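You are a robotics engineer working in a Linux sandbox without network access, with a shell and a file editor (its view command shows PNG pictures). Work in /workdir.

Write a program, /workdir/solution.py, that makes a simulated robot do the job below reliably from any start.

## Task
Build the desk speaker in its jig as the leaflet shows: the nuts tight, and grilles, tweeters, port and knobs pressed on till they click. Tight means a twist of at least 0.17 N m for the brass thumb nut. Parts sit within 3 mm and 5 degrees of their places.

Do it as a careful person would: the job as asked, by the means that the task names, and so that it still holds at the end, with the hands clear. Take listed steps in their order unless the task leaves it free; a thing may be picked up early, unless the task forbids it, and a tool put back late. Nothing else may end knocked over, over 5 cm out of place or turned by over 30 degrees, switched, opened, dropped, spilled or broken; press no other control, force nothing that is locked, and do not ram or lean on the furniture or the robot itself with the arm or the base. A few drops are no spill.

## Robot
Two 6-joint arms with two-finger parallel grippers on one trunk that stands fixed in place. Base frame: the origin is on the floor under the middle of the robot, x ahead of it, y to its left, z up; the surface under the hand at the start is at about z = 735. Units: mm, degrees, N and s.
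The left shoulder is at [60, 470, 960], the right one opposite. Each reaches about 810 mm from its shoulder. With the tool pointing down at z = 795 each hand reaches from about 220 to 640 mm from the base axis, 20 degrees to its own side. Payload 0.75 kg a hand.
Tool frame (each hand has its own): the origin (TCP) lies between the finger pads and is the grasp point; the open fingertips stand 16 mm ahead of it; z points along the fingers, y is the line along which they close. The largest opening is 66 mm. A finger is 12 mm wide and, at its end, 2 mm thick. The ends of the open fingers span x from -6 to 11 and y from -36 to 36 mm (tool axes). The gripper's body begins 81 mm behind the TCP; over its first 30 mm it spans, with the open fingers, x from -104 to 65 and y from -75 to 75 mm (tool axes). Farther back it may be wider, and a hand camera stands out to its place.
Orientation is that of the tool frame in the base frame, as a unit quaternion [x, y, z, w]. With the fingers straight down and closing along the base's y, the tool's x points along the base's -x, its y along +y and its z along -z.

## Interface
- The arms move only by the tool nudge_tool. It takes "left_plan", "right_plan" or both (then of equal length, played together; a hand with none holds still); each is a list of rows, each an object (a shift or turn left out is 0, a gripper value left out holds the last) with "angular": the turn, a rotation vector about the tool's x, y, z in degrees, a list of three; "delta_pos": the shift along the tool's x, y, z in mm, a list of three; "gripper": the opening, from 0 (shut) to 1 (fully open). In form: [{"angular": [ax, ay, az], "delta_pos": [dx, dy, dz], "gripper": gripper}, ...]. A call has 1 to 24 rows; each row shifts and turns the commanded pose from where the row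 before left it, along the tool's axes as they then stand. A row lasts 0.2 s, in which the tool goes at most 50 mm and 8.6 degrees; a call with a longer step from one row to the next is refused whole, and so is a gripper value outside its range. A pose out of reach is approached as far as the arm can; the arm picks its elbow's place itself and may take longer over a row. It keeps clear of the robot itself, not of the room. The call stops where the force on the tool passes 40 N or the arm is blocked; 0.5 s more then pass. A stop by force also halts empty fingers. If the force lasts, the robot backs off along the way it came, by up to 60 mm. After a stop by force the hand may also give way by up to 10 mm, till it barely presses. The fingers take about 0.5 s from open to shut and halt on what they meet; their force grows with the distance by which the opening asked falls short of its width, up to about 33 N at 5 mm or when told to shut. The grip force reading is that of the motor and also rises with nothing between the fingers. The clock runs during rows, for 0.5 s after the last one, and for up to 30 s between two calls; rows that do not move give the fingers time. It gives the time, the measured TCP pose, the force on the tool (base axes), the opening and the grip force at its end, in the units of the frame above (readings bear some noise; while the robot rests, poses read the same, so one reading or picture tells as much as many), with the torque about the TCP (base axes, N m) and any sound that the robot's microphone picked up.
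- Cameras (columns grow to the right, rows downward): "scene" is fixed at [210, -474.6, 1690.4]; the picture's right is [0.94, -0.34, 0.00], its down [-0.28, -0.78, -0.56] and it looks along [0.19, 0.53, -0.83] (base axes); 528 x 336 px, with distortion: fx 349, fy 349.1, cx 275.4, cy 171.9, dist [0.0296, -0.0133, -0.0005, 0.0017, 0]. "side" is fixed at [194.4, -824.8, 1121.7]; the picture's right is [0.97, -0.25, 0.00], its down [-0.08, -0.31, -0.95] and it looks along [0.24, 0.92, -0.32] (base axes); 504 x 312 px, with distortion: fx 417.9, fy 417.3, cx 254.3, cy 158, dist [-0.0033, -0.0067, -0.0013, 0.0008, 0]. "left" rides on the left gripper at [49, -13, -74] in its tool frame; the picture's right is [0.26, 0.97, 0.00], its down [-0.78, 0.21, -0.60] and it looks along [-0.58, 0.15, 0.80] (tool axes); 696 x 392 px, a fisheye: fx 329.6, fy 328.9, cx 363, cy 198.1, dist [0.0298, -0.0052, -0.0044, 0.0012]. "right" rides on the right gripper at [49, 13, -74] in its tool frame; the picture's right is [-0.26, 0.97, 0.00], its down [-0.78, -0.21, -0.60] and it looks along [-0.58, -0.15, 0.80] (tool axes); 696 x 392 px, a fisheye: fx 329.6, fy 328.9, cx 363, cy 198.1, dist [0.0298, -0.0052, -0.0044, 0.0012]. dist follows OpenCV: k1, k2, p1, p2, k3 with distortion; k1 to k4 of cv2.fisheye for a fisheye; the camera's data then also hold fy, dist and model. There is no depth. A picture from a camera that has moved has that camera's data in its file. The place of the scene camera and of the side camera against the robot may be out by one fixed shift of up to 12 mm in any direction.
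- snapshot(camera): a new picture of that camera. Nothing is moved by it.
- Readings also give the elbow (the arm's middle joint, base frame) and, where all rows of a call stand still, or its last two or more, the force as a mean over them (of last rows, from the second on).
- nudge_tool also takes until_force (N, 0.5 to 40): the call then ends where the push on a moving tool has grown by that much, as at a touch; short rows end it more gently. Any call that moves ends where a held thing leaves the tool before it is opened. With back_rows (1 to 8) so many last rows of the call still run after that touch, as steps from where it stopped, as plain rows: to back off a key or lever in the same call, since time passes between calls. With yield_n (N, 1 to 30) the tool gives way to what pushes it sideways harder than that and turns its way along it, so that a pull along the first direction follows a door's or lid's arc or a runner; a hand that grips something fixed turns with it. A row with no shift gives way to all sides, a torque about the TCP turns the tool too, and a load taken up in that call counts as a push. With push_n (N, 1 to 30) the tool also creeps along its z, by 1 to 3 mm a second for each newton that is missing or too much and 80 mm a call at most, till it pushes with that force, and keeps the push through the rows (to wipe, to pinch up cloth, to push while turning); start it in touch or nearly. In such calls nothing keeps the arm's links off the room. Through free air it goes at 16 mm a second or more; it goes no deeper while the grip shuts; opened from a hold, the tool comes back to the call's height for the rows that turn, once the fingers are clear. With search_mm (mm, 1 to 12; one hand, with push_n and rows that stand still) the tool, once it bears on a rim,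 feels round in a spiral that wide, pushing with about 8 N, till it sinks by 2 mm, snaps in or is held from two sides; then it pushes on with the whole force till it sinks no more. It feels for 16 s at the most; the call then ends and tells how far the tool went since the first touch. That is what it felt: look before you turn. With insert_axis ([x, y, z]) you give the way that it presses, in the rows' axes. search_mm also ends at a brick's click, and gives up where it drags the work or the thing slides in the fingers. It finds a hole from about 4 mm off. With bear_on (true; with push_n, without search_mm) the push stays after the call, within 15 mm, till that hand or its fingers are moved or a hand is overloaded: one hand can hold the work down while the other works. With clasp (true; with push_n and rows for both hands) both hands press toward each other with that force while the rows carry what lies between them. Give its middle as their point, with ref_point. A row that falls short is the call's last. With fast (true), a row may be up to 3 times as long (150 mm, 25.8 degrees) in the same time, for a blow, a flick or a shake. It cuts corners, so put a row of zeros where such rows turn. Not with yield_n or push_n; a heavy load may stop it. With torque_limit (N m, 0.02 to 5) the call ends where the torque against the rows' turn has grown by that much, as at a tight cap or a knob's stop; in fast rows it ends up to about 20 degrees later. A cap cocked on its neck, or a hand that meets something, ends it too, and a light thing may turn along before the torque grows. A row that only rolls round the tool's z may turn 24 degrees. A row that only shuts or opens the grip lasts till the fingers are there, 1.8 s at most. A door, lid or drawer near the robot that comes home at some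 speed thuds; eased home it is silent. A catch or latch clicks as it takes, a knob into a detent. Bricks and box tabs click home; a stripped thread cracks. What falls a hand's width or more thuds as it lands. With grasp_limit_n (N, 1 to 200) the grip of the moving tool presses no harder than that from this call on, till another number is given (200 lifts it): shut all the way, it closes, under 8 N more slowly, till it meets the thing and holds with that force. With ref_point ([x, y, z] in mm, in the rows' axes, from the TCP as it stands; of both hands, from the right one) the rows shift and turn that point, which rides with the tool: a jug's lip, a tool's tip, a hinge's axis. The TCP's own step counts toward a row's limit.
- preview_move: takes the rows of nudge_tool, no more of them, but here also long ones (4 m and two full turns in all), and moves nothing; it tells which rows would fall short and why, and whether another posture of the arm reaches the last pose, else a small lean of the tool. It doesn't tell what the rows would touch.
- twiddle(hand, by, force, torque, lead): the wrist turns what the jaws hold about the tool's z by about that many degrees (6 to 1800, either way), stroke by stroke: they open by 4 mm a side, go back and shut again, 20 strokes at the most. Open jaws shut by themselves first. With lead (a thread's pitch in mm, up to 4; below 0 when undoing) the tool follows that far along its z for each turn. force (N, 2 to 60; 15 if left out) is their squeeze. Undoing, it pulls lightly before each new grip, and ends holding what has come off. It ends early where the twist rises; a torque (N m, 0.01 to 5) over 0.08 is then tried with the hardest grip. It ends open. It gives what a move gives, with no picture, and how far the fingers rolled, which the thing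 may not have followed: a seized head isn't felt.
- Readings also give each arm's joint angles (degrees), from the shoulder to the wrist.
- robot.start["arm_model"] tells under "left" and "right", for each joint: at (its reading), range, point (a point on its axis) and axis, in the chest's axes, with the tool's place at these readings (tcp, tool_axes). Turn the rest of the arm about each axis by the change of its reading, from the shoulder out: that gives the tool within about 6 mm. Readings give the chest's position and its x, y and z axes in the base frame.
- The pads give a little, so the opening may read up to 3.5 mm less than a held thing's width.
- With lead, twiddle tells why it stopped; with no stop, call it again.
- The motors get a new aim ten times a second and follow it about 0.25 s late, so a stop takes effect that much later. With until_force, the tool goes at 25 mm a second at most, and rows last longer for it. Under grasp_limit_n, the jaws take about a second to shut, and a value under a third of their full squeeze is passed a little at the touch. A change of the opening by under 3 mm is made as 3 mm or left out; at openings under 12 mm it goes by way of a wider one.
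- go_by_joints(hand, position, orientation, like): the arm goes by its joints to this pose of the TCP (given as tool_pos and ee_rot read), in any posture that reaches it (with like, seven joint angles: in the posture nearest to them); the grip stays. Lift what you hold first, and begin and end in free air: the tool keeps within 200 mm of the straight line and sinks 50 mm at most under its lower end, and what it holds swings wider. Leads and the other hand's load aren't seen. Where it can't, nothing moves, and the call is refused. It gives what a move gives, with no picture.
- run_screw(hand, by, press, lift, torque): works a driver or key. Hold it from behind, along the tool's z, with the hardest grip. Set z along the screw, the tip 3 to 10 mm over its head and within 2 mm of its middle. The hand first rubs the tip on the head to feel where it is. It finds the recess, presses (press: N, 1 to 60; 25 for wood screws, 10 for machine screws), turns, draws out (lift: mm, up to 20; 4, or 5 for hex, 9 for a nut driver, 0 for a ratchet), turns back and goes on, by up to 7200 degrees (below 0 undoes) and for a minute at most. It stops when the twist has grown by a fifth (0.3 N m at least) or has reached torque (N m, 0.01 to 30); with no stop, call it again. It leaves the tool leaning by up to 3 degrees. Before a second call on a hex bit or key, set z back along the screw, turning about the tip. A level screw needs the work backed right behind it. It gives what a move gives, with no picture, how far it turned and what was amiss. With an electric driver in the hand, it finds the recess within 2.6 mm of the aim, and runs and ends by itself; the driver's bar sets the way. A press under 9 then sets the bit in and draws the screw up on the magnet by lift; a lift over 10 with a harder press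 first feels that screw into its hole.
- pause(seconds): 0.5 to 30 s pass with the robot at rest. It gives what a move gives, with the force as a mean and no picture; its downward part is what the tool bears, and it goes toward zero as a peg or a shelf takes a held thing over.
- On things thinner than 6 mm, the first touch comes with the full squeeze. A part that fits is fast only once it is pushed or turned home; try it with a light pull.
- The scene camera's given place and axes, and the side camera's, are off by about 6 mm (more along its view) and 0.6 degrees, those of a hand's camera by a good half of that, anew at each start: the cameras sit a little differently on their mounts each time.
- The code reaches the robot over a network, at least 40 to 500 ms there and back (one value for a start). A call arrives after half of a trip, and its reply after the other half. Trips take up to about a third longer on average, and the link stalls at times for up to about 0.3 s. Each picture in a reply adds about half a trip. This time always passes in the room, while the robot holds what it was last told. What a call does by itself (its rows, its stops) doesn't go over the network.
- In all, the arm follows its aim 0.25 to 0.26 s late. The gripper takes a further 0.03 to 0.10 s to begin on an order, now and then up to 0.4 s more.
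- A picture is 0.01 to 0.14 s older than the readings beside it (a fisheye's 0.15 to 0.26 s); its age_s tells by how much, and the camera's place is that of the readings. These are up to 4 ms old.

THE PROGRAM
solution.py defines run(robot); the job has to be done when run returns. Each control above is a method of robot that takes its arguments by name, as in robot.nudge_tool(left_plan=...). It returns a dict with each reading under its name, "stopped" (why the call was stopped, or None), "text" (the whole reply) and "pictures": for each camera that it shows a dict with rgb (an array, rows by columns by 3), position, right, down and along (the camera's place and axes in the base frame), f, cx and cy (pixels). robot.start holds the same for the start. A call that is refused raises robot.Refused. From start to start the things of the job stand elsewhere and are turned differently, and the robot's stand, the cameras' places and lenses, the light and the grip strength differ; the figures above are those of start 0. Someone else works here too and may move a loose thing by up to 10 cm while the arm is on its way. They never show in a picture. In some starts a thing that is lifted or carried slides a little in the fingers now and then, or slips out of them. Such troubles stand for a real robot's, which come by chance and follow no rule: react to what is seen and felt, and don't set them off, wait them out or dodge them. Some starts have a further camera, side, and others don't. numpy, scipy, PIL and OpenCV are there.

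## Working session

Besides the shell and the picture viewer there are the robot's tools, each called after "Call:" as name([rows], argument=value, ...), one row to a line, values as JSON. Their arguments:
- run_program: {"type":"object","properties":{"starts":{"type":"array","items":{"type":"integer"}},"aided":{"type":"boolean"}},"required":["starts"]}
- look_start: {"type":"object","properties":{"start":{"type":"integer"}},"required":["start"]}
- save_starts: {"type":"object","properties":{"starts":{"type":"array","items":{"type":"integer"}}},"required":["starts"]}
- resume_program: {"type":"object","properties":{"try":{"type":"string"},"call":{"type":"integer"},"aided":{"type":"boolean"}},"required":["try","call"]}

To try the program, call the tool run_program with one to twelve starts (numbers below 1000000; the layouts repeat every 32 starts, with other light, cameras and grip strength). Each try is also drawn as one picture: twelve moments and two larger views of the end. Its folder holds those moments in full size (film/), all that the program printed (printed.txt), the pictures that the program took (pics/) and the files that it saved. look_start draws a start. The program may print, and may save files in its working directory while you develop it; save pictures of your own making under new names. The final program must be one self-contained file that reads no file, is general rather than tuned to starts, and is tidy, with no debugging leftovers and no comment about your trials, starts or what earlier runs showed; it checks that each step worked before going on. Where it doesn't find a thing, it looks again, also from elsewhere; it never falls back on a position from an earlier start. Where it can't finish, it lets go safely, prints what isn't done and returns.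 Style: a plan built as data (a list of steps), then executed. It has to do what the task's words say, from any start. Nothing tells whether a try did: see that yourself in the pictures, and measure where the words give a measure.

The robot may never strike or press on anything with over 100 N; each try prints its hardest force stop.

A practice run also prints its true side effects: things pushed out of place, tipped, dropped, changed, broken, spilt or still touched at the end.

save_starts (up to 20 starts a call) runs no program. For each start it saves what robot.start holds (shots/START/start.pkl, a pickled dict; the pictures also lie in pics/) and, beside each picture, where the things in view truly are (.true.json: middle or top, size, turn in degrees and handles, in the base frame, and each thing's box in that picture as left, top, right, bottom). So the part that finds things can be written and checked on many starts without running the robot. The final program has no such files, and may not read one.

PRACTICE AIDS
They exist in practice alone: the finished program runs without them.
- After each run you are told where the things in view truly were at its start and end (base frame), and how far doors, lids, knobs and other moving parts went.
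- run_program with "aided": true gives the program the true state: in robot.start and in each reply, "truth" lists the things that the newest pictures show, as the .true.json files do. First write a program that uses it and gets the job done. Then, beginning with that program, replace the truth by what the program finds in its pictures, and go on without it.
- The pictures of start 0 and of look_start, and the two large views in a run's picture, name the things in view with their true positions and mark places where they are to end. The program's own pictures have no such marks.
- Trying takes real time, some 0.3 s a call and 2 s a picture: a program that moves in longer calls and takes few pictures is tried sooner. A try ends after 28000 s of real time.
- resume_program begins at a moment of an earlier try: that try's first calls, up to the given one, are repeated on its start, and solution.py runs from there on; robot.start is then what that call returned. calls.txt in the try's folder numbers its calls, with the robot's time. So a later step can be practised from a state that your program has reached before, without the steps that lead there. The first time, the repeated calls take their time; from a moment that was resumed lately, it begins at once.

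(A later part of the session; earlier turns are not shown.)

View /workdir/tmp/a.png

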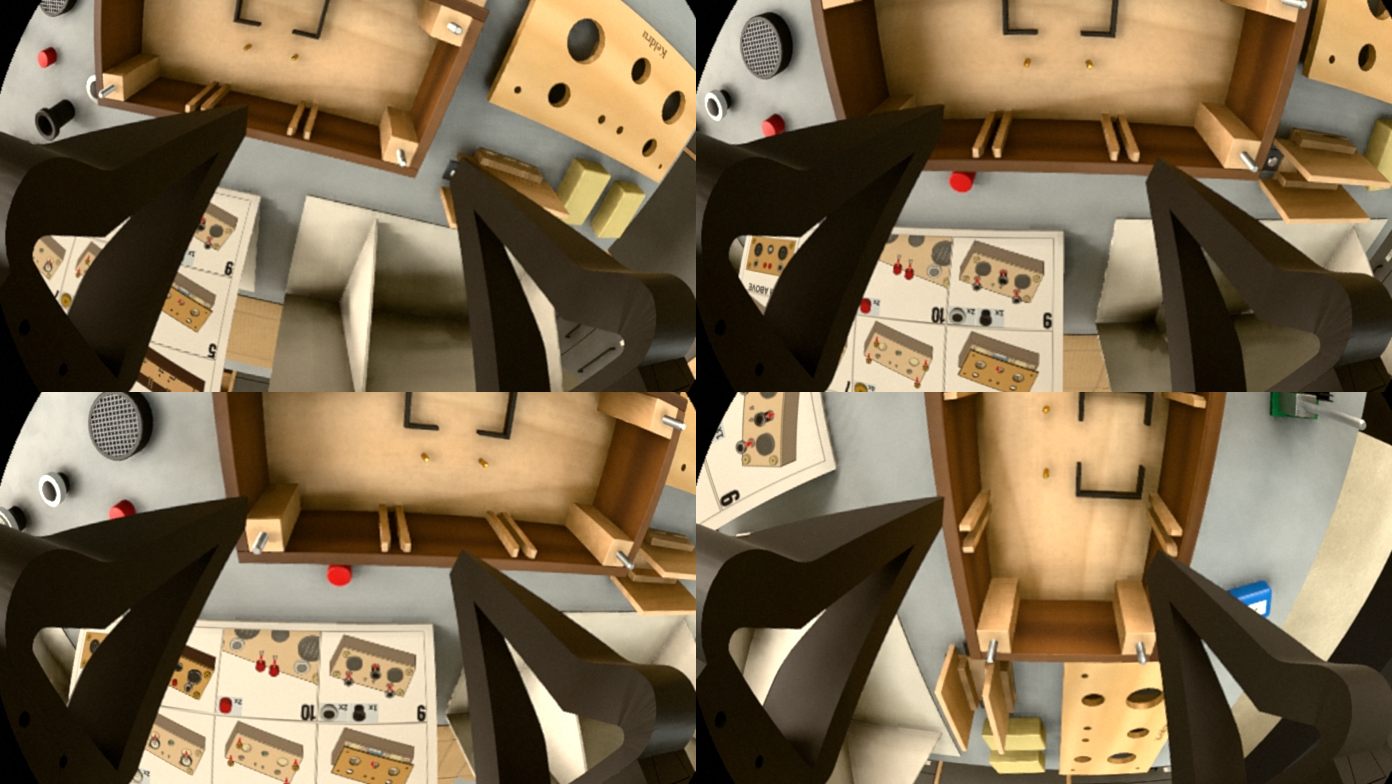

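```bash
cd /workdir && cat > tmp/xlib.py <<'E'
import numpy as np, time, pickle
from scipy.spatial.transform import Rotation as Rot
np.set_printoptions(suppress=True,precision=1,linewidth=200)
DOWN=np.diag([-1.,1,-1])
def ori(yaw=0,pitch=0):
    return Rot.from_euler('z',yaw,degrees=True).as_matrix()@Rot.from_euler('y',-pitch,degrees=True).as_matrix()@DOWN
class X:
    def __init__(s,robot):
        s.robot=robot; r=s.r=robot.start; s.log=[]
        s.cmd={h:s.meas(h) for h in('left','right')}
        s.cam={}
        for h in ('left','right'):
            p=r['pictures'][h]; t,R=s.meas(h)
            s.cam[h]=(R.T@(p['position']-t),R.T@np.array([p['right'],p['down'],p['along']]).T)
    def meas(s,h): return np.array(s.r[h+'_tool_pos']),Rot.from_quat(s.r[h+'_ee_rot']).as_matrix()
    def extra(s,r):
        std=('time','left','right','chest')
        return [l for l in r['text'].split('\n') if not (l.startswith(('left_','right_','chest','time')) or 'joints allow' in l)]
    def rows(s,h,p,R,g=None,step=30,n=None):
        p0,R0=s.cmd[h]; p=np.array(p,float)
        rv=Rot.from_matrix(R0.T@R).as_rotvec()
        n=n or int(max(1,np.ceil(np.linalg.norm(p-p0)/step),np.ceil(np.degrees(np.linalg.norm(rv))/8)))
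        rows=[];Rc=R0
        for i in range(n):
            rows.append({'delta_pos':list(Rc.T@(p-p0)/n),'angular':list(np.degrees(rv)/n)})
            if g is not None: rows[-1]['gripper']=g
            Rc=Rc@Rot.from_rotvec(rv/n).as_matrix()
        s.cmd[h]=(p,R)
        return rows
    def play(s,h,rows,**kw):
        t=time.time()
        for i in range(0,len(rows),24):
            r=s.r=s.robot.nudge_tool(**{h+'_plan':rows[i:i+24]},**kw)
        p,R=s.cmd[h]; pm,Rm=s.meas(h)
        print(h,'t',r['time'],'err',pm-p,np.degrees(Rot.from_matrix(Rm@R.T).as_rotvec()),'F',r[h+'_force'],r['stopped'],s.extra(r),round(time.time()-t,2))
        s.log.append(dict(h=h,cmd=s.cmd[h],r={k:v for k,v in r.items() if k not in('pictures','truth')}))
        return r
    def go(s,h,p,R,g=None,step=30,**kw): return s.play(h,s.rows(h,p,R,g,step),**kw)
    def snap(s,c):
        r=s.robot.snapshot(camera=c); s.log.append(dict(snap=c,pic={k:v for k,v in r['pictures'][c].items() if k!='rgb'})); return r['pictures'][c]
    def viewpose(s,h,target,az,el,dist,up=0):
        a,e=np.radians([az,el+up]); along=np.array([np.cos(a)*np.cos(e),np.sin(a)*np.cos(e),-np.sin(e)])
        e0=np.radians(el); d=np.array([np.cos(a)*np.cos(e0),np.sin(a)*np.cos(e0),-np.sin(e0)])
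        right=np.array([-np.sin(a),np.cos(a),0]); Rc=np.array([right,np.cross(along,right),along]).T
        R=Rot.from_matrix(Rc@s.cam[h][1].T).as_matrix(); return np.array(target)-dist*d-R@s.cam[h][0],R
    def view(s,h,*a,**k):
        s.go(h,*s.viewpose(h,*a,**k)); return s.snap(h)
    def done(s): pickle.dump(s.log,open('log.pkl','wb'))
E
cat tmp/xlib.py > solution.py; cat >> solution.py <<'E'
def run(robot):
    x=X(robot)
    try:
        x.go('left',[365,400,1014],ori())
        o=np.array([666,133,735.]);u=np.array([10,-420,0])/420;v=np.array([142,-1,263])/299
        x.go('right',[520,-100,1000],ori(15,25))
        for a,b in ((160,215),(262,215),(365,215),(160,130),(300,130)):
            x.view('right',o+a*u+b*v,0,30,160,up=-8)
        x.view('right',o+330*u+50*v,0,45,170,up=-8)
        x.go('right',[520,-200,950],ori(15,0))
        x.view('right',[590,-110,750],0,55,190,up=-8)
        x.view('right',[528,-330,750],0,30,160,up=-12)
        x.view('right',[500,-223,750],20,30,160,up=-12)
        x.go('right',[450,-200,900],ori(15,0))
        x.view('right',[458,-125,745],20,50,150,up=-12)
        x.view('right',[341,-150,750],20,75,160,up=-20)
        x.view('right',[321,65,760],60,55,200,up=-15)
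        x.view('right',[321,65,760],90,35,200,up=-15)
        x.go('right',[350,-300,950],ori(15,0))
        x.view('left',[321,65,760],-45,55,210,up=-15)
        x.view('left',[321,65,740],-60,88,220,up=-22)
        x.view('left',[319,266,745],-40,60,160,up=-15)
        x.view('left',[490,120,760],0,80,280,up=-22)
        x.view('left',[490,120,745],-90,75,230,up=-18)
        x.view('left',[570,385,770],0,50,220,up=-15)
        x.view('left',[570,385,770],-70,70,220,up=-15)
        x.view('left',[410,458,764],0,80,280,up=-22)
        x.view('left',[410,458,750],0,25,220,up=-12)
        x.snap('scene');x.snap('side')
    finally: x.done()
E
```

```text
(no output)
```

Call:
run_program(starts=[0])

```text
start 0: the program ran to its end; ended at 55 s after 51 calls; force stops 1, the hardest at 65 N; side effects: none; picture: runs/004_start0/film.png
truly, at the start (base frame, mm): battery pack middle [319.0, 266.0, 744.0], turned 20.0 degrees; control amplifier middle [321.0, 65.0, 775.0], turned -80.0 degrees; ply divider middle [548.0, 385.0, 770.0], turned -90.0 degrees; damping pad middle [545.0, 579.0, 749.0], turned 102.0 degrees; ply divider middle [592.0, 385.0, 770.0], turned -90.0 degrees; damping pad middle [541.0, 491.0, 749.0], turned -81.0 degrees; front baffle middle [410.0, 458.0, 759.0], turned -90.0 degrees; full range driver middle [528.0, -330.0, 751.0], turned -145.0 degrees; full range driver middle [341.0, -150.0, 751.0], turned -66.0 degrees; brass thumb nut middle [355.0, -9.0, 741.0], turned -10.0 degrees; brass thumb nut middle [402.0, -45.0, 741.0], turned -98.0 degrees; brass thumb nut middle [403.0, -278.0, 741.0], turned 38.0 degrees; brass thumb nut middle [344.0, -84.0, 741.0], turned -163.0 degrees; driver grille middle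 [301.0, -252.0, 742.0], turned -19.0 degrees; driver grille middle [458.0, -125.0, 742.0], turned 176.0 degrees; small tweeter middle [500.0, -223.0, 747.0], turned -67.0 degrees
truly, at the end (base frame, mm): battery pack middle [319.0, 266.0, 744.0], turned 20.0 degrees; control amplifier middle [321.0, 65.0, 775.0], turned -80.0 degrees; ply divider middle [548.0, 385.0, 770.0], turned -90.0 degrees; damping pad middle [545.0, 579.0, 749.0], turned 102.0 degrees; ply divider middle [592.0, 385.0, 770.0], turned -90.0 degrees; damping pad middle [541.0, 491.0, 749.0], turned -81.0 degrees; front baffle middle [410.0, 458.0, 759.0], turned -90.0 degrees; full range driver middle [528.0, -330.0, 751.0], turned -145.0 degrees; full range driver middle [341.0, -150.0, 751.0], turned -66.0 degrees; brass thumb nut middle [355.0, -9.0, 741.0], turned -10.0 degrees; brass thumb nut middle [402.0, -45.0, 741.0], turned -98.0 degrees; brass thumb nut middle [403.0, -278.0, 741.0], turned 38.0 degrees; brass thumb nut middle [344.0, -84.0, 741.0], turned -163.0 degrees; driver grille middle [302.0, -250.0, 742.0], turned -19.0 degrees; driver grille middle [458.0, -125.0, 742.0], turned 176.0 degrees; small tweeter middle [500.0, -223.0, 747.0], turned -67.0 degrees
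pped in row 4 (right hand): the force on the tool passed its limit at 65 N (the readings are from after the stop); the commanded pose is now the measured one'] 3.27
right t 26.7 err [-45.1 -75.8 -63.6] [ 18.6 -42.5  13.7] F [9.7, 5.3, -7.2] None ["right hand out of reach, approached as far as the arm can: row 1 (row 1: the arm would meet the robot's body; short by 18.0 mm and 3.0 degrees)", 'stops so far: 1, the hardest at 65 N'] 1.45
right t 27.7 err [   4.9 -248.   -98.1] [ 21.3 -23.3 -25.5] F [9.5, 5.3, -8.3] None ["right hand out of reach, approached as far as the arm can: row 1 (row 1: the arm would meet the robot's body; short by 27.0 mm and 6.0 degrees)", 'stops so far: 1, the hardest at 65 N'] 1.93
right t 28.9 err [ -15.7 -211.2  -74.5] [ 14.2 -10.7 -50. ] F [4.5, 4.7, 9.7] None ["right hand out of reach, approached as far as the arm can: row 2 (row 2: the arm would meet the robot's body; short by 9.0 mm and 6.0 degrees)", 'stops so far: 1, the hardest at 65 N'] 1.79
right t 30.0 err [ -43.6   73.  -183.3] [ 14.2 -49.5  37.8] F [6.1, 6.7, 8.3] None ["right hand out of reach, approached as far as the arm can: row 1 (row 1: the arm would meet the robot's body; short by 25.0 mm and 8.0 degrees)", 'stops so far: 1, the hardest at 65 N'] 1.24
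left t 33.0 err [ 0.5  5.1 -0. ] [0.8 0.  0.6] F [-3.0, 5.2, 1.1] None ['stops so far: 1, the hardest at 65 N'] 3.65
left t 34.6 err [ 0.8  0.5 -1. ] [ 0.5 -0.3  0.3] F [-6.0, 9.0, -0.7] None ['stops so far: 1, the hardest at 65 N'] 1.97
left t 37.2 err [ 1.7 -0.6 -1.4] [0.5 0.3 0.2] F [5.6, -5.2, -3.3] None ['stops so far: 1, the hardest at 65 N'] 3.38
left t 40.1 err [ 1.1  1.  -0.7] [0.3 0.1 0.1] F [-11.1, 8.9, -2.5] None ['stops so far: 1, the hardest at 65 N'] 3.87
left t 43.3 err [  1.4   1.1 -13. ] [1.3 1.3 0.4] F [13.9, -11.2, -1.4] None ['stops so far: 1, the hardest at 65 N'] 4.65
left t 46.5 err [-0.4 -1.2 -6.1] [0.2 1.2 0.1] F [7.9, -1.9, -2.0] None ['stops so far: 1, the hardest at 65 N'] 5.3
left t 49.3 err [-2.4 -2.3  1.5] [-0.2  0.2  0.4] F [-10.0, 0.6, -0.7] None ['stops so far: 1, the hardest at 65 N'] 4.1
left t 52.0 err [ 1.9 -1.8 -2. ] [-0.1  0.5 -0.2] F [7.5, -0.6, -1.2] None ['stops so far: 1, the hardest at 65 N'] 3.51
left t 54.0 err [23.4  0.5 30.8] [-0.7  8.9  0.9] F [3.6, -0.1, 0.3] None ["left hand out of reach, approached as far as the arm can: row 5 (row 5: the arm can't take that pose from this posture; short by 7.0 mm and 2.0 degrees)", 'stops so far: 1, the hardest at 65 N'] 2.65
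```

```bash
cd /workdir && head -13 runs/004_start0/printed.txt | cut -c1-330; cd tmp; cat > mont.py <<'E'
import sys,glob,cv2,numpy as np
# mont.py run cam idx... : montage of the idx-th pictures
def mont(fs,out,flip=False,cols=2,crop=None,scale=1):
    ims=[]
    for f in fs:
        im=cv2.imread(f)
        if crop: im=im[crop[1]:crop[3],crop[0]:crop[2]]
        if flip: im=im[::-1,::-1].copy()
        if scale!=1: im=cv2.resize(im,None,fx=scale,fy=scale,interpolation=cv2.INTER_CUBIC)
        im=im.copy(); cv2.putText(im,f.split('/')[-1][:-4],(5,15),0,0.5,(0,255,0),1); ims.append(im)
    while len(ims)%cols: ims.append(np.zeros_like(ims[0]))
    cv2.imwrite(out,np.vstack([np.hstack(ims[i:i+cols]) for i in range(0,len(ims),cols)]))
E
ls ../runs/004_start0/pics/*.png | xargs -n1 basename | tr '\n' ' '; python3 -c "
from mont import *
fs=sorted(glob.glob('../runs/004_start0/pics/*right.png'))
mont(fs[1:7],'a.png',True,3,(230,60,490,260),2)
mont(fs[7:13],'b.png',True)
"
```

```text
left t 2.0 err [ 1.6 -1.6  0.1] [-0.2  0.3  0.2] F [6.9, -1.4, 2.4] None [] 2.94
right t 3.9 err [-1.3 -2.9  1.4] [ 0.   0.8 -0.3] F [-6.6, -4.8, -2.3] None [] 2.74
right t 5.1 err [-140.9  -51.2   22.2] [4.5 5.7 1.1] F [-3.1, -3.4, -0.6] None ['right hand out of reach, approached as far as the arm can: row 3 (row 3: the arm is stretched; short by 21.0 mm and 1.0 degrees)'] 1.69
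right t 6.8 err [-138.   -50.9   -0.6] [3.8 6.6 0.8] F [9.9, 6.4, 0.4] None [] 2.24
right t 8.5 err [-135.6  -50.9   -5.3] [4.5 6.4 1. ] F [10.2, 3.9, -0.6] None [] 2.2
right t 10.9 err [-150.6  -45.9   28.8] [4.8 5.6 1.7] F [-8.6, -7.2, -1.5] None [] 3.68
right t 12.7 err [-144.4  -44.6    8.2] [4.3 6.2 1.1] F [8.1, 6.0, -1.5] None [] 2.34
right t 14.2 err [-146.1  -39.3   24.8] [5.4 4.4 1.5] F [0.8, 0.5, 2.7] None [] 1.75
right t 16.2 err [-135.4  -53.8   21.6] [4.5 5.7 1.5] F [5.5, 3.9, -1.5] None [] 2.67
right t 17.8 err [-153.   -48.3   37.3] [4.5 5.6 1.4] F [-5.1, -4.6, -0.2] None [] 2.77
right t 20.8 err [-148.7  -40.2   23.8] [5.1 5.1 1.4] F [4.6, 4.0, -1.9] None [] 3.78
right t 22.4 err [-152.5  -46.7   32.4] [5.2 5.2 0.8] F [-3.7, -3.7, 1.4] None [] 1.94
right t 23.5 err [-153.6  -89.3  -69. ] [ 11.7 -29.9  18.8] F [-1.3, -0.5, 0.0] None ["right hand out of reach, approached as far as the arm can: row 1 (row 1: the arm can't take that pose from this posture; short by 16.0 mm and 6.0 degrees)"] 1.56
000_left.png 000_right.png 000_scene.png 000_side.png 005_right.png 007_right.png 009_right.png 012_right.png 014_right.png 016_right.png 020_right.png 022_right.png 025_right.png 028_right.png 030_right.png 033_right.png 035_right.png 039_left.png 041_left.png 043_left.png 046_left.png 048_left.png 051_left.png 053_left.png 056_left.png 058_left.png 059_scene.png 060_side.png 
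```

View /workdir/tmp/a.png

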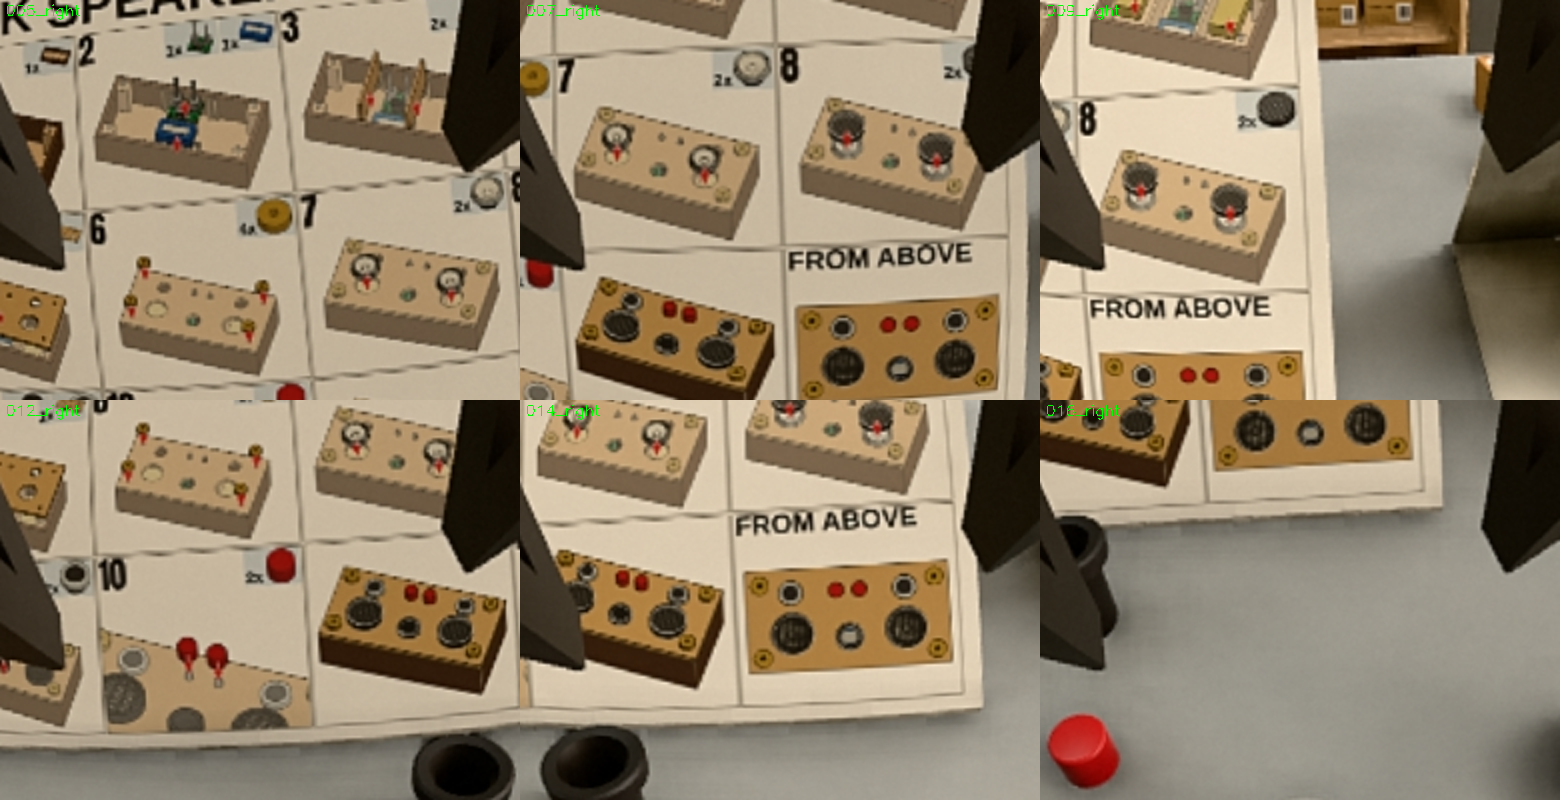

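View /workdir/tmp/b.png

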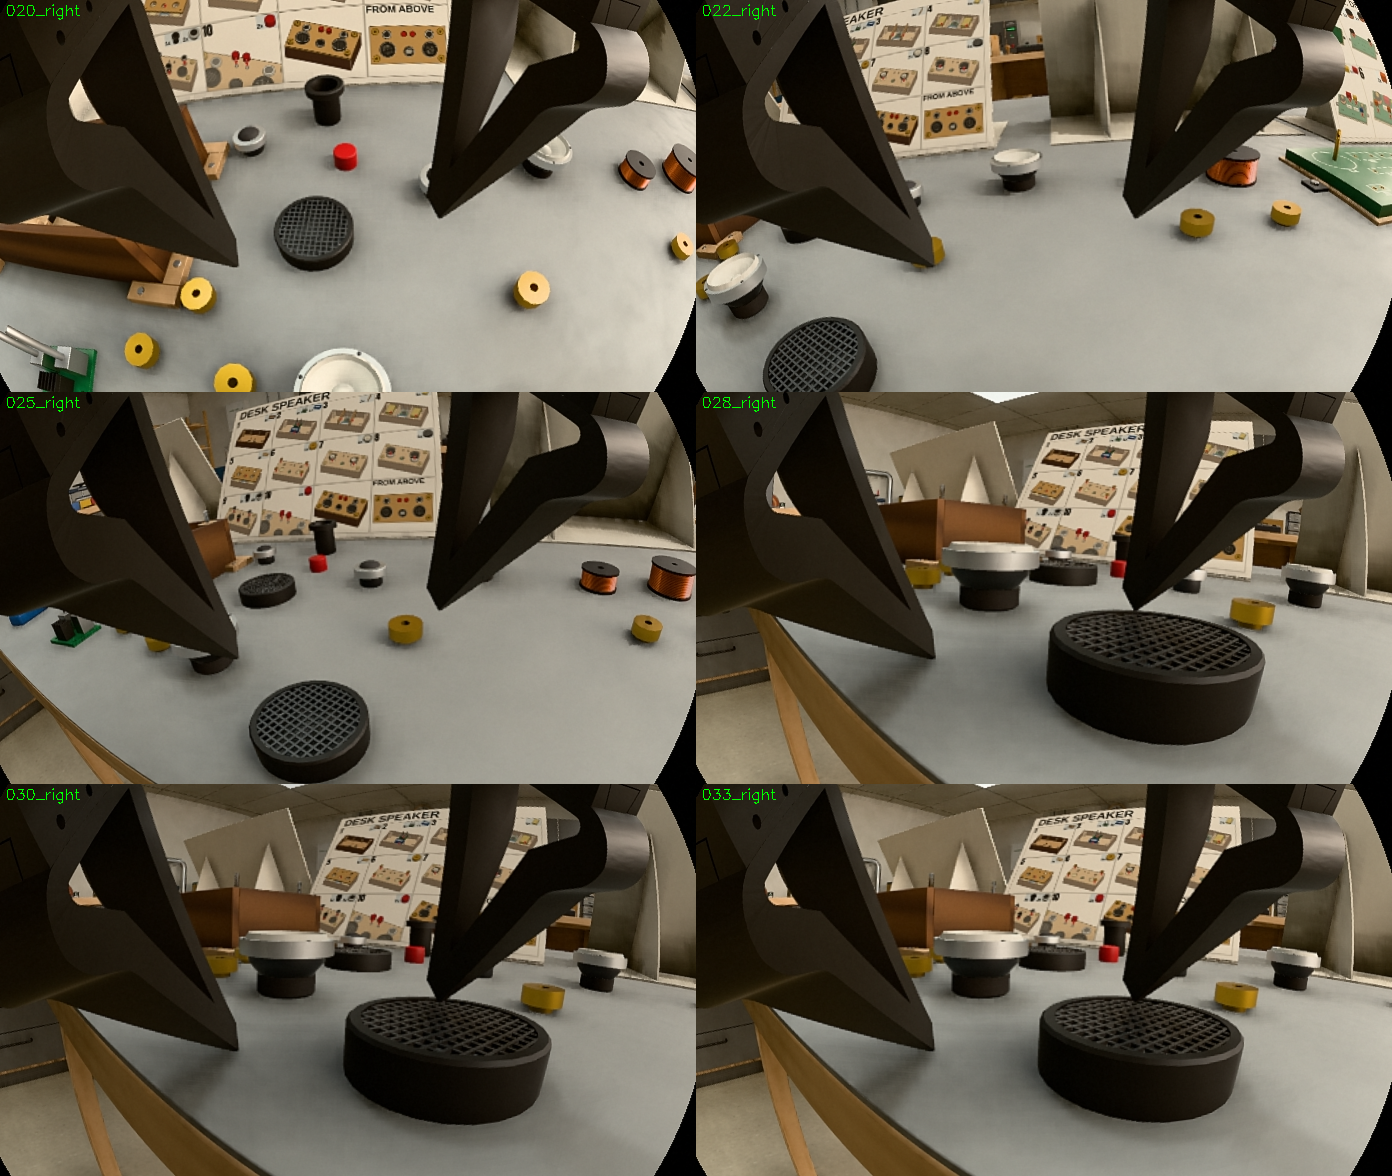

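```bash
cd /workdir/tmp; python3 -c "
from mont import *
fs=sorted(glob.glob('../runs/004_start0/pics/*left.png'))
mont(fs[1:7],'a.png',True)
mont(fs[7:10],'b.png',True)
"
```

```text
(no output)
```

View /workdir/tmp/a.png

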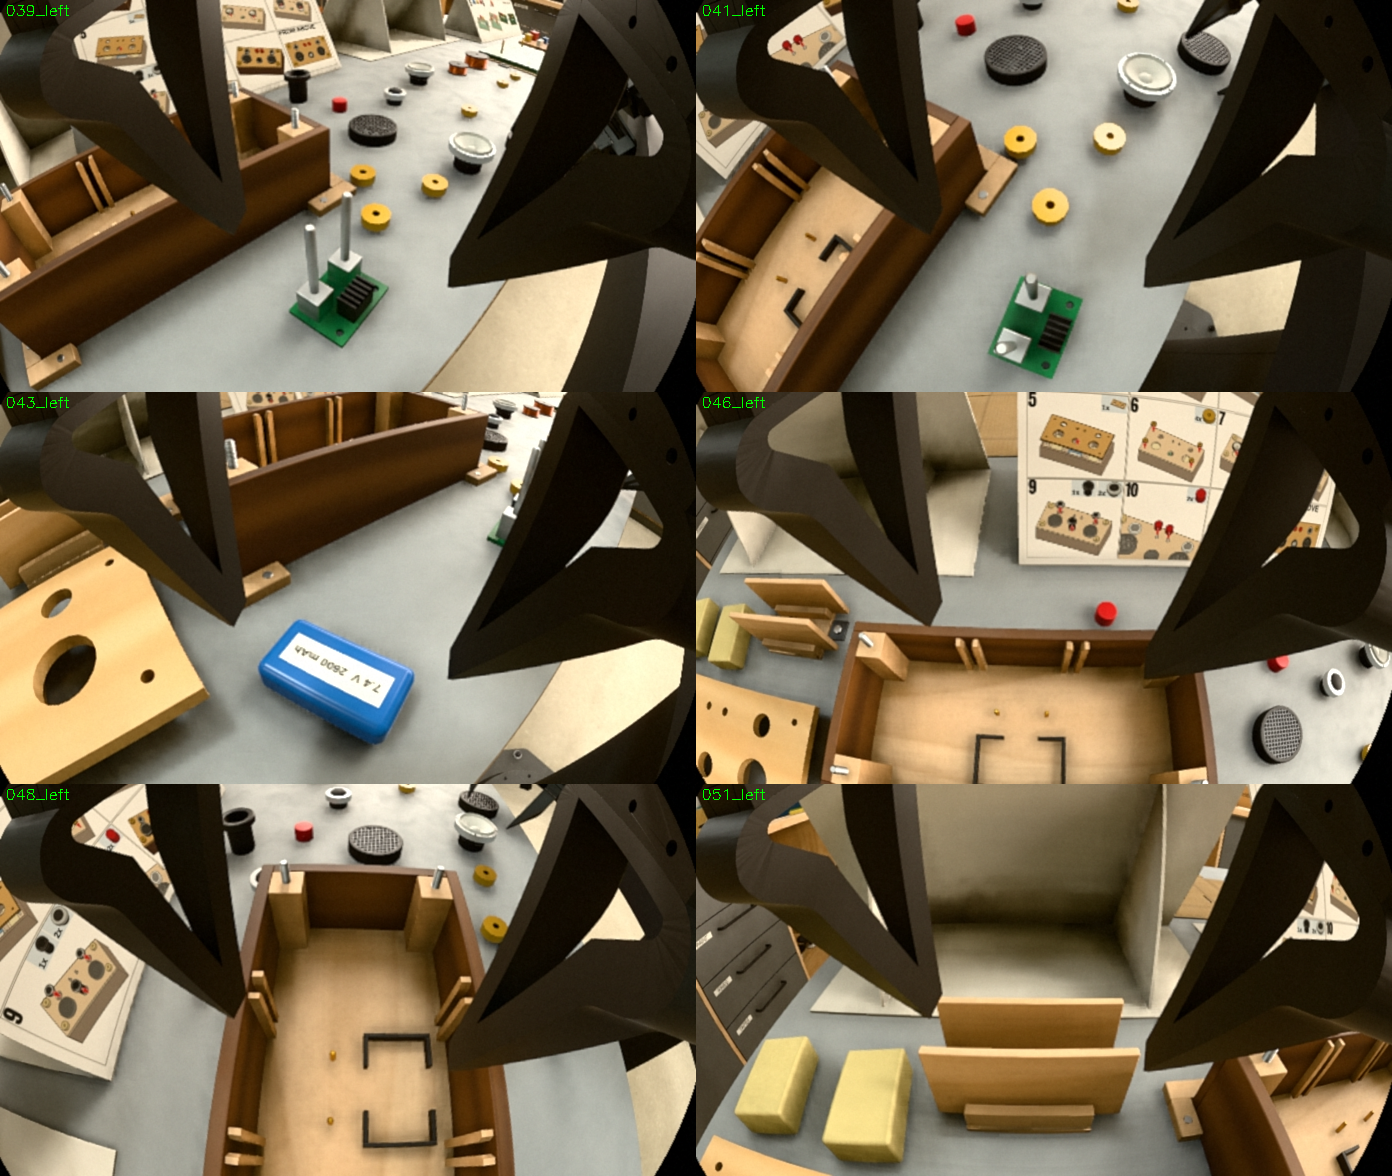

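View /workdir/tmp/b.png

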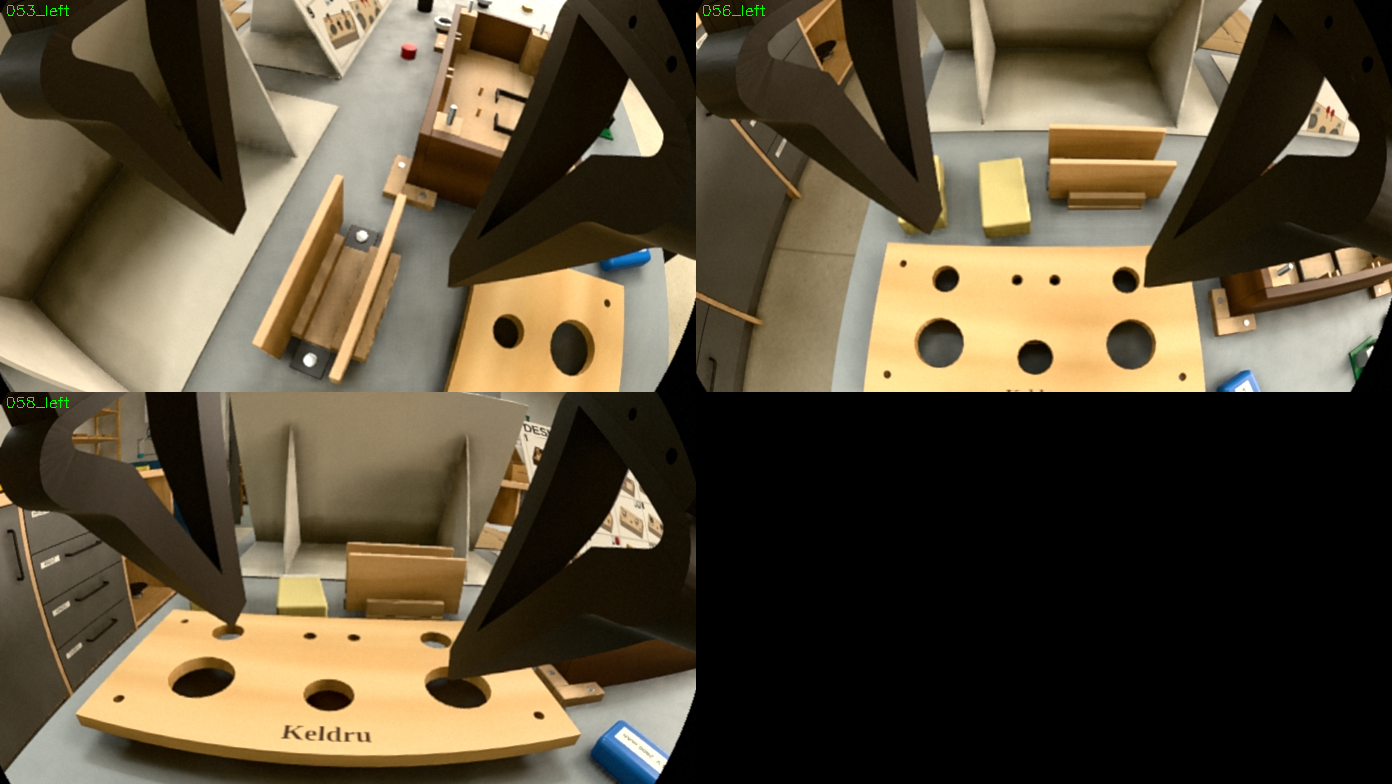

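```bash
cd /workdir/tmp; cat > kin.py <<'E'
import numpy as np, pickle
from scipy.spatial.transform import Rotation as Rot
IDX=[0,1,3,4,5,6]
class Kin:
    def __init__(s,m,chest=(0,0,960.1)):
        s.at=np.array(m['at'])[IDX]; s.pt=np.array(m['point'])[IDX]+chest
        s.ax=np.array(m['axis'])[IDX]; s.ax/=np.linalg.norm(s.ax,axis=1)[:,None]
        s.tcp=np.array(m['tcp'])+chest; s.R0=Rot.from_matrix(np.array(m['tool_axes']).T).as_matrix()
        s.rng=np.array(m['range'])[IDX]
    def chain(s,q):
        R=np.eye(3);t=np.zeros(3);P=[];A=[]
        for i in range(6):
            P.append(R@s.pt[i]+t);A.append(R@s.ax[i])
            Ri=Rot.from_rotvec(s.ax[i]*np.radians(q[i]-s.at[i])).as_matrix()
            t=t+R@(s.pt[i]-Ri@s.pt[i]);R=R@Ri
        return R@s.tcp+t,R@s.R0,np.array(P),np.array(A)
    def fk(s,q): return s.chain(q)[:2]
    def jac(s,q):
        p,R,P,A=s.chain(q); return np.vstack([np.cross(A,p-P).T*np.pi/180,A.T])
    def ik(s,p,R,q):
        q=np.array(q,float)
        for _ in range(30):
            p0,R0=s.fk(q); e=np.r_[p-p0,np.degrees(Rot.from_matrix(R@R0.T).as_rotvec())]
            if np.abs(e).max()<1e-4: break
            J=s.jac(q); d=np.linalg.solve(J.T@J+1e-4*np.eye(6),J.T@e); q+=d*min(1,20/np.abs(d).max())
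        return q,np.abs(e).max()
E
python3 -c "
from kin import *
np.set_printoptions(suppress=True,precision=2,linewidth=200)
st=pickle.load(open('../shots/0/start.pkl','rb'))
K={h:Kin(st['arm_model'][h]) for h in('left','right')}
for h in K:
    print(h,K[h].chain(np.zeros(6)))
for l in pickle.load(open('../runs/004_start0/log.pkl','rb')):
    if l.get('h')=='left':
        h=l['h'];r=l['r'];q=np.array(r[h+'_joint angles'])[IDX]
        p,R=K[h].fk(q); pm=np.array(r[h+'_tool_pos']);Rm=Rot.from_quat(r[h+'_ee_rot']).as_matrix()
        qc,e=K[h].ik(*l['cmd'],q)
        J=K[h].jac(q); tau=J[:3].T@np.array(r[h+'_force'])*180/np.pi/1000+J[3:].T@np.array(r[h+'_torque'])
        print(q,p-pm,'dq',qc-q,'tau',tau)
for s in range(1,6):
    st=pickle.load(open(f'../shots/{s}/start.pkl','rb'));k=Kin(st['arm_model']['left'],st['chest position']);print(st['chest position'],k.chain(np.zeros(6))[2].ravel(),k.fk(np.zeros(6))[0])
"
```

```text
left (array([ 119.4 ,  470.  , 1759.93]), array([[ 1.,  0., -0.],
       [-0.,  1., -0.],
       [ 0.,  0.,  1.]]), array([[  60.  ,  470.  ,  912.1 ],
       [  60.  ,  470.  ,  960.1 ],
       [ 119.47,  469.98, 1260.14],
       [ 119.46,  469.99, 1460.25],
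       [ 119.52,  470.03, 1560.21],
       [ 119.52,  469.95, 1664.92]]), array([[ 0.,  0., -1.],
       [ 0.,  1.,  0.],
       [ 0.,  1.,  0.],
       [ 0.,  0., -1.],
       [ 0.,  1.,  0.],
       [-0.,  0., -1.]]))
right (array([ 119.43, -470.07, 1759.85]), array([[ 1., -0., -0.],
       [ 0.,  1., -0.],
       [ 0.,  0.,  1.]]), array([[  60.  , -470.  ,  912.  ],
       [  60.  , -470.  ,  960.1 ],
       [ 119.56, -469.98, 1260.09],
       [ 119.56, -470.02, 1460.13],
       [ 119.52, -470.  , 1560.11],
       [ 119.53, -470.  , 1664.83]]), array([[ 0.,  0.,  1.],
       [-0.,  1.,  0.],
       [-0.,  1., -0.],
       [-0., -0.,  1.],
       [-0.,  1.,  0.],
       [ 0.,  0.,  1.]]))
[ 12.9  -7.4 107.3   0.3  80.4  13.1] [ 0.2   0.28 -0.16] dq [ 0.02 -0.55  0.57 -0.29 -0.28 -0.22] tau [-0.08 -0.32 -2.41  0.02 -1.34  0.02]
[ 60.2  14.8 109.6  -5.7  43.6   4.5] [ 0.03 -0.01 -0.05] dq [ 0.21  0.3  -0.37  0.51 -0.69 -0.67] tau [-0.14  0.26  2.06  0.1   1.32  0.06]
[ 57.6  45.6  55.4  -1.   91.9 -16.9] [ 0.24 -0.06  0.45] dq [-0.05 -0.31  0.42  0.45 -0.36 -0.49] tau [ 0.11  1.25  2.88  0.06  2.05 -0.02]
[ 38.    7.6 134.3   0.1  30.4 -16.9] [-0.46  0.17  0.16] dq [-0.07 -0.64  0.69  0.48 -0.69 -0.64] tau [ 0.21  0.01 -2.52  0.03 -1.34 -0.02]
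[ 38.4  49.8  31.1   2.8 103.   24. ] [-0.22 -0.18  0.1 ] dq [ 0.06 -0.52  0.87  0.15 -0.61  0.02] tau [ 0.11  1.41  2.85 -0.05  2.78 -0.02]
[ 38.9  47.9  50.   -3.   86.1 -65.5] [-0.02 -0.94  0.45] dq [ 0.05 -2.5   2.19  0.13 -1.38 -0.21] tau [ 0.17 -0.56 -3.73 -0.   -3.42  0.  ]
[ 12.9  15.7 107.6  -6.1  40.1   2. ] [-0.04 -0.15  0.31] dq [-0.15 -1.06  0.58 -0.2  -0.67  0.01] tau [ 0.13  0.37 -2.12 -0.01 -1.29  0.01]
[  7.5  33.3  71.4  -1.3  76.2 -76.9] [-0.02 -0.31  0.27] dq [-0.25  0.44 -0.41 -0.23 -0.17 -0.45] tau [0.3  0.79 2.82 0.2  1.86 0.01]
[  2.1   4.1 104.8   0.3  76.4 -13.2] [-0.35  0.14 -0.31] dq [-0.18 -0.83  0.56 -0.15 -0.38  0.09] tau [ 0.12  0.22 -2.1   0.02 -1.71 -0.02]
[  4.2 -14.  159.2 -33.    4.   22.7] [0.41 0.1  0.17] dq [   2.26   10.79   11.45 -138.02   23.88  139.3 ] tau [-0.07 -0.33 -1.44 -0.01 -0.37  0.01]
[0.2, 0.1, 960.1] [  60.2   470.1   912.     60.2   470.1   960.1   119.71  470.07 1260.13  119.7   470.09 1460.2   119.72  470.14 1560.13  119.73  470.1  1664.84] [ 119.67  470.08 1759.85]
[-0.0, 0.0, 960.0] [  60.    470.    912.     60.    470.    960.    119.59  470.02 1260.01  119.58  469.96 1459.99  119.62  470.   1559.95  119.63  470.04 1664.66] [ 119.59  469.99 1759.67]
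[-0.0, 0.0, 960.0] [  60.    470.    911.9    60.    470.    960.    119.53  469.98 1260.03  119.54  470.01 1460.04  119.59  470.01 1559.97  119.53  470.04 1664.68] [ 119.49  470.06 1759.7 ]
[-0.1, 0.0, 959.9] [  59.9   470.    911.8    59.9   470.    959.9   119.39  469.98 1259.9   119.36  470.03 1459.92  119.4   470.03 1559.96  119.41  469.98 1664.67] [ 119.33  469.98 1759.68]
[-0.0, 0.1, 960.1] [  60.    470.1   912.1    60.    470.1   960.1   119.57  470.12 1260.17  119.66  470.09 1460.1   119.61  470.15 1560.12  119.61  470.16 1664.83] [ 119.62  470.17 1759.85]
```

```bash
cd /workdir/tmp; cat > zoom.py <<'E'
import cv2,numpy as np
def zoom(f,box,s,grid=20,gamma=1.0):
    im=cv2.imread(f) if isinstance(f,str) else f
    x0,y0,x1,y1=box
    M=np.array([[s,0,-x0*s],[0,s,-y0*s]],float)
    z=cv2.warpAffine(im,M,((x1-x0)*s,(y1-y0)*s),flags=cv2.INTER_CUBIC)
    if gamma!=1: z=(255*(z/255.)**gamma).astype(np.uint8)
    if grid:
        for x in range(-(-x0//grid)*grid,x1,grid):
            cv2.putText(z,str(x),((x-x0)*s+2,12),0,0.4,(0,255,0),1)
            for y in range(-(-y0//grid)*grid,y1,grid): cv2.drawMarker(z,((x-x0)*s,(y-y0)*s),(0,255,0),cv2.MARKER_CROSS,5,1)
        for y in range(-(-y0//grid)*grid,y1,grid): cv2.putText(z,str(y),(2,(y-y0)*s-2),0,0.4,(0,255,0),1)
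    return z
E
python3 -c "
from zoom import *
cv2.imwrite('a.png',zoom('../runs/004_start0/pics/048_left.png',(170,0,510,330),4,gamma=0.8))
"
```

```text
(no output)
```

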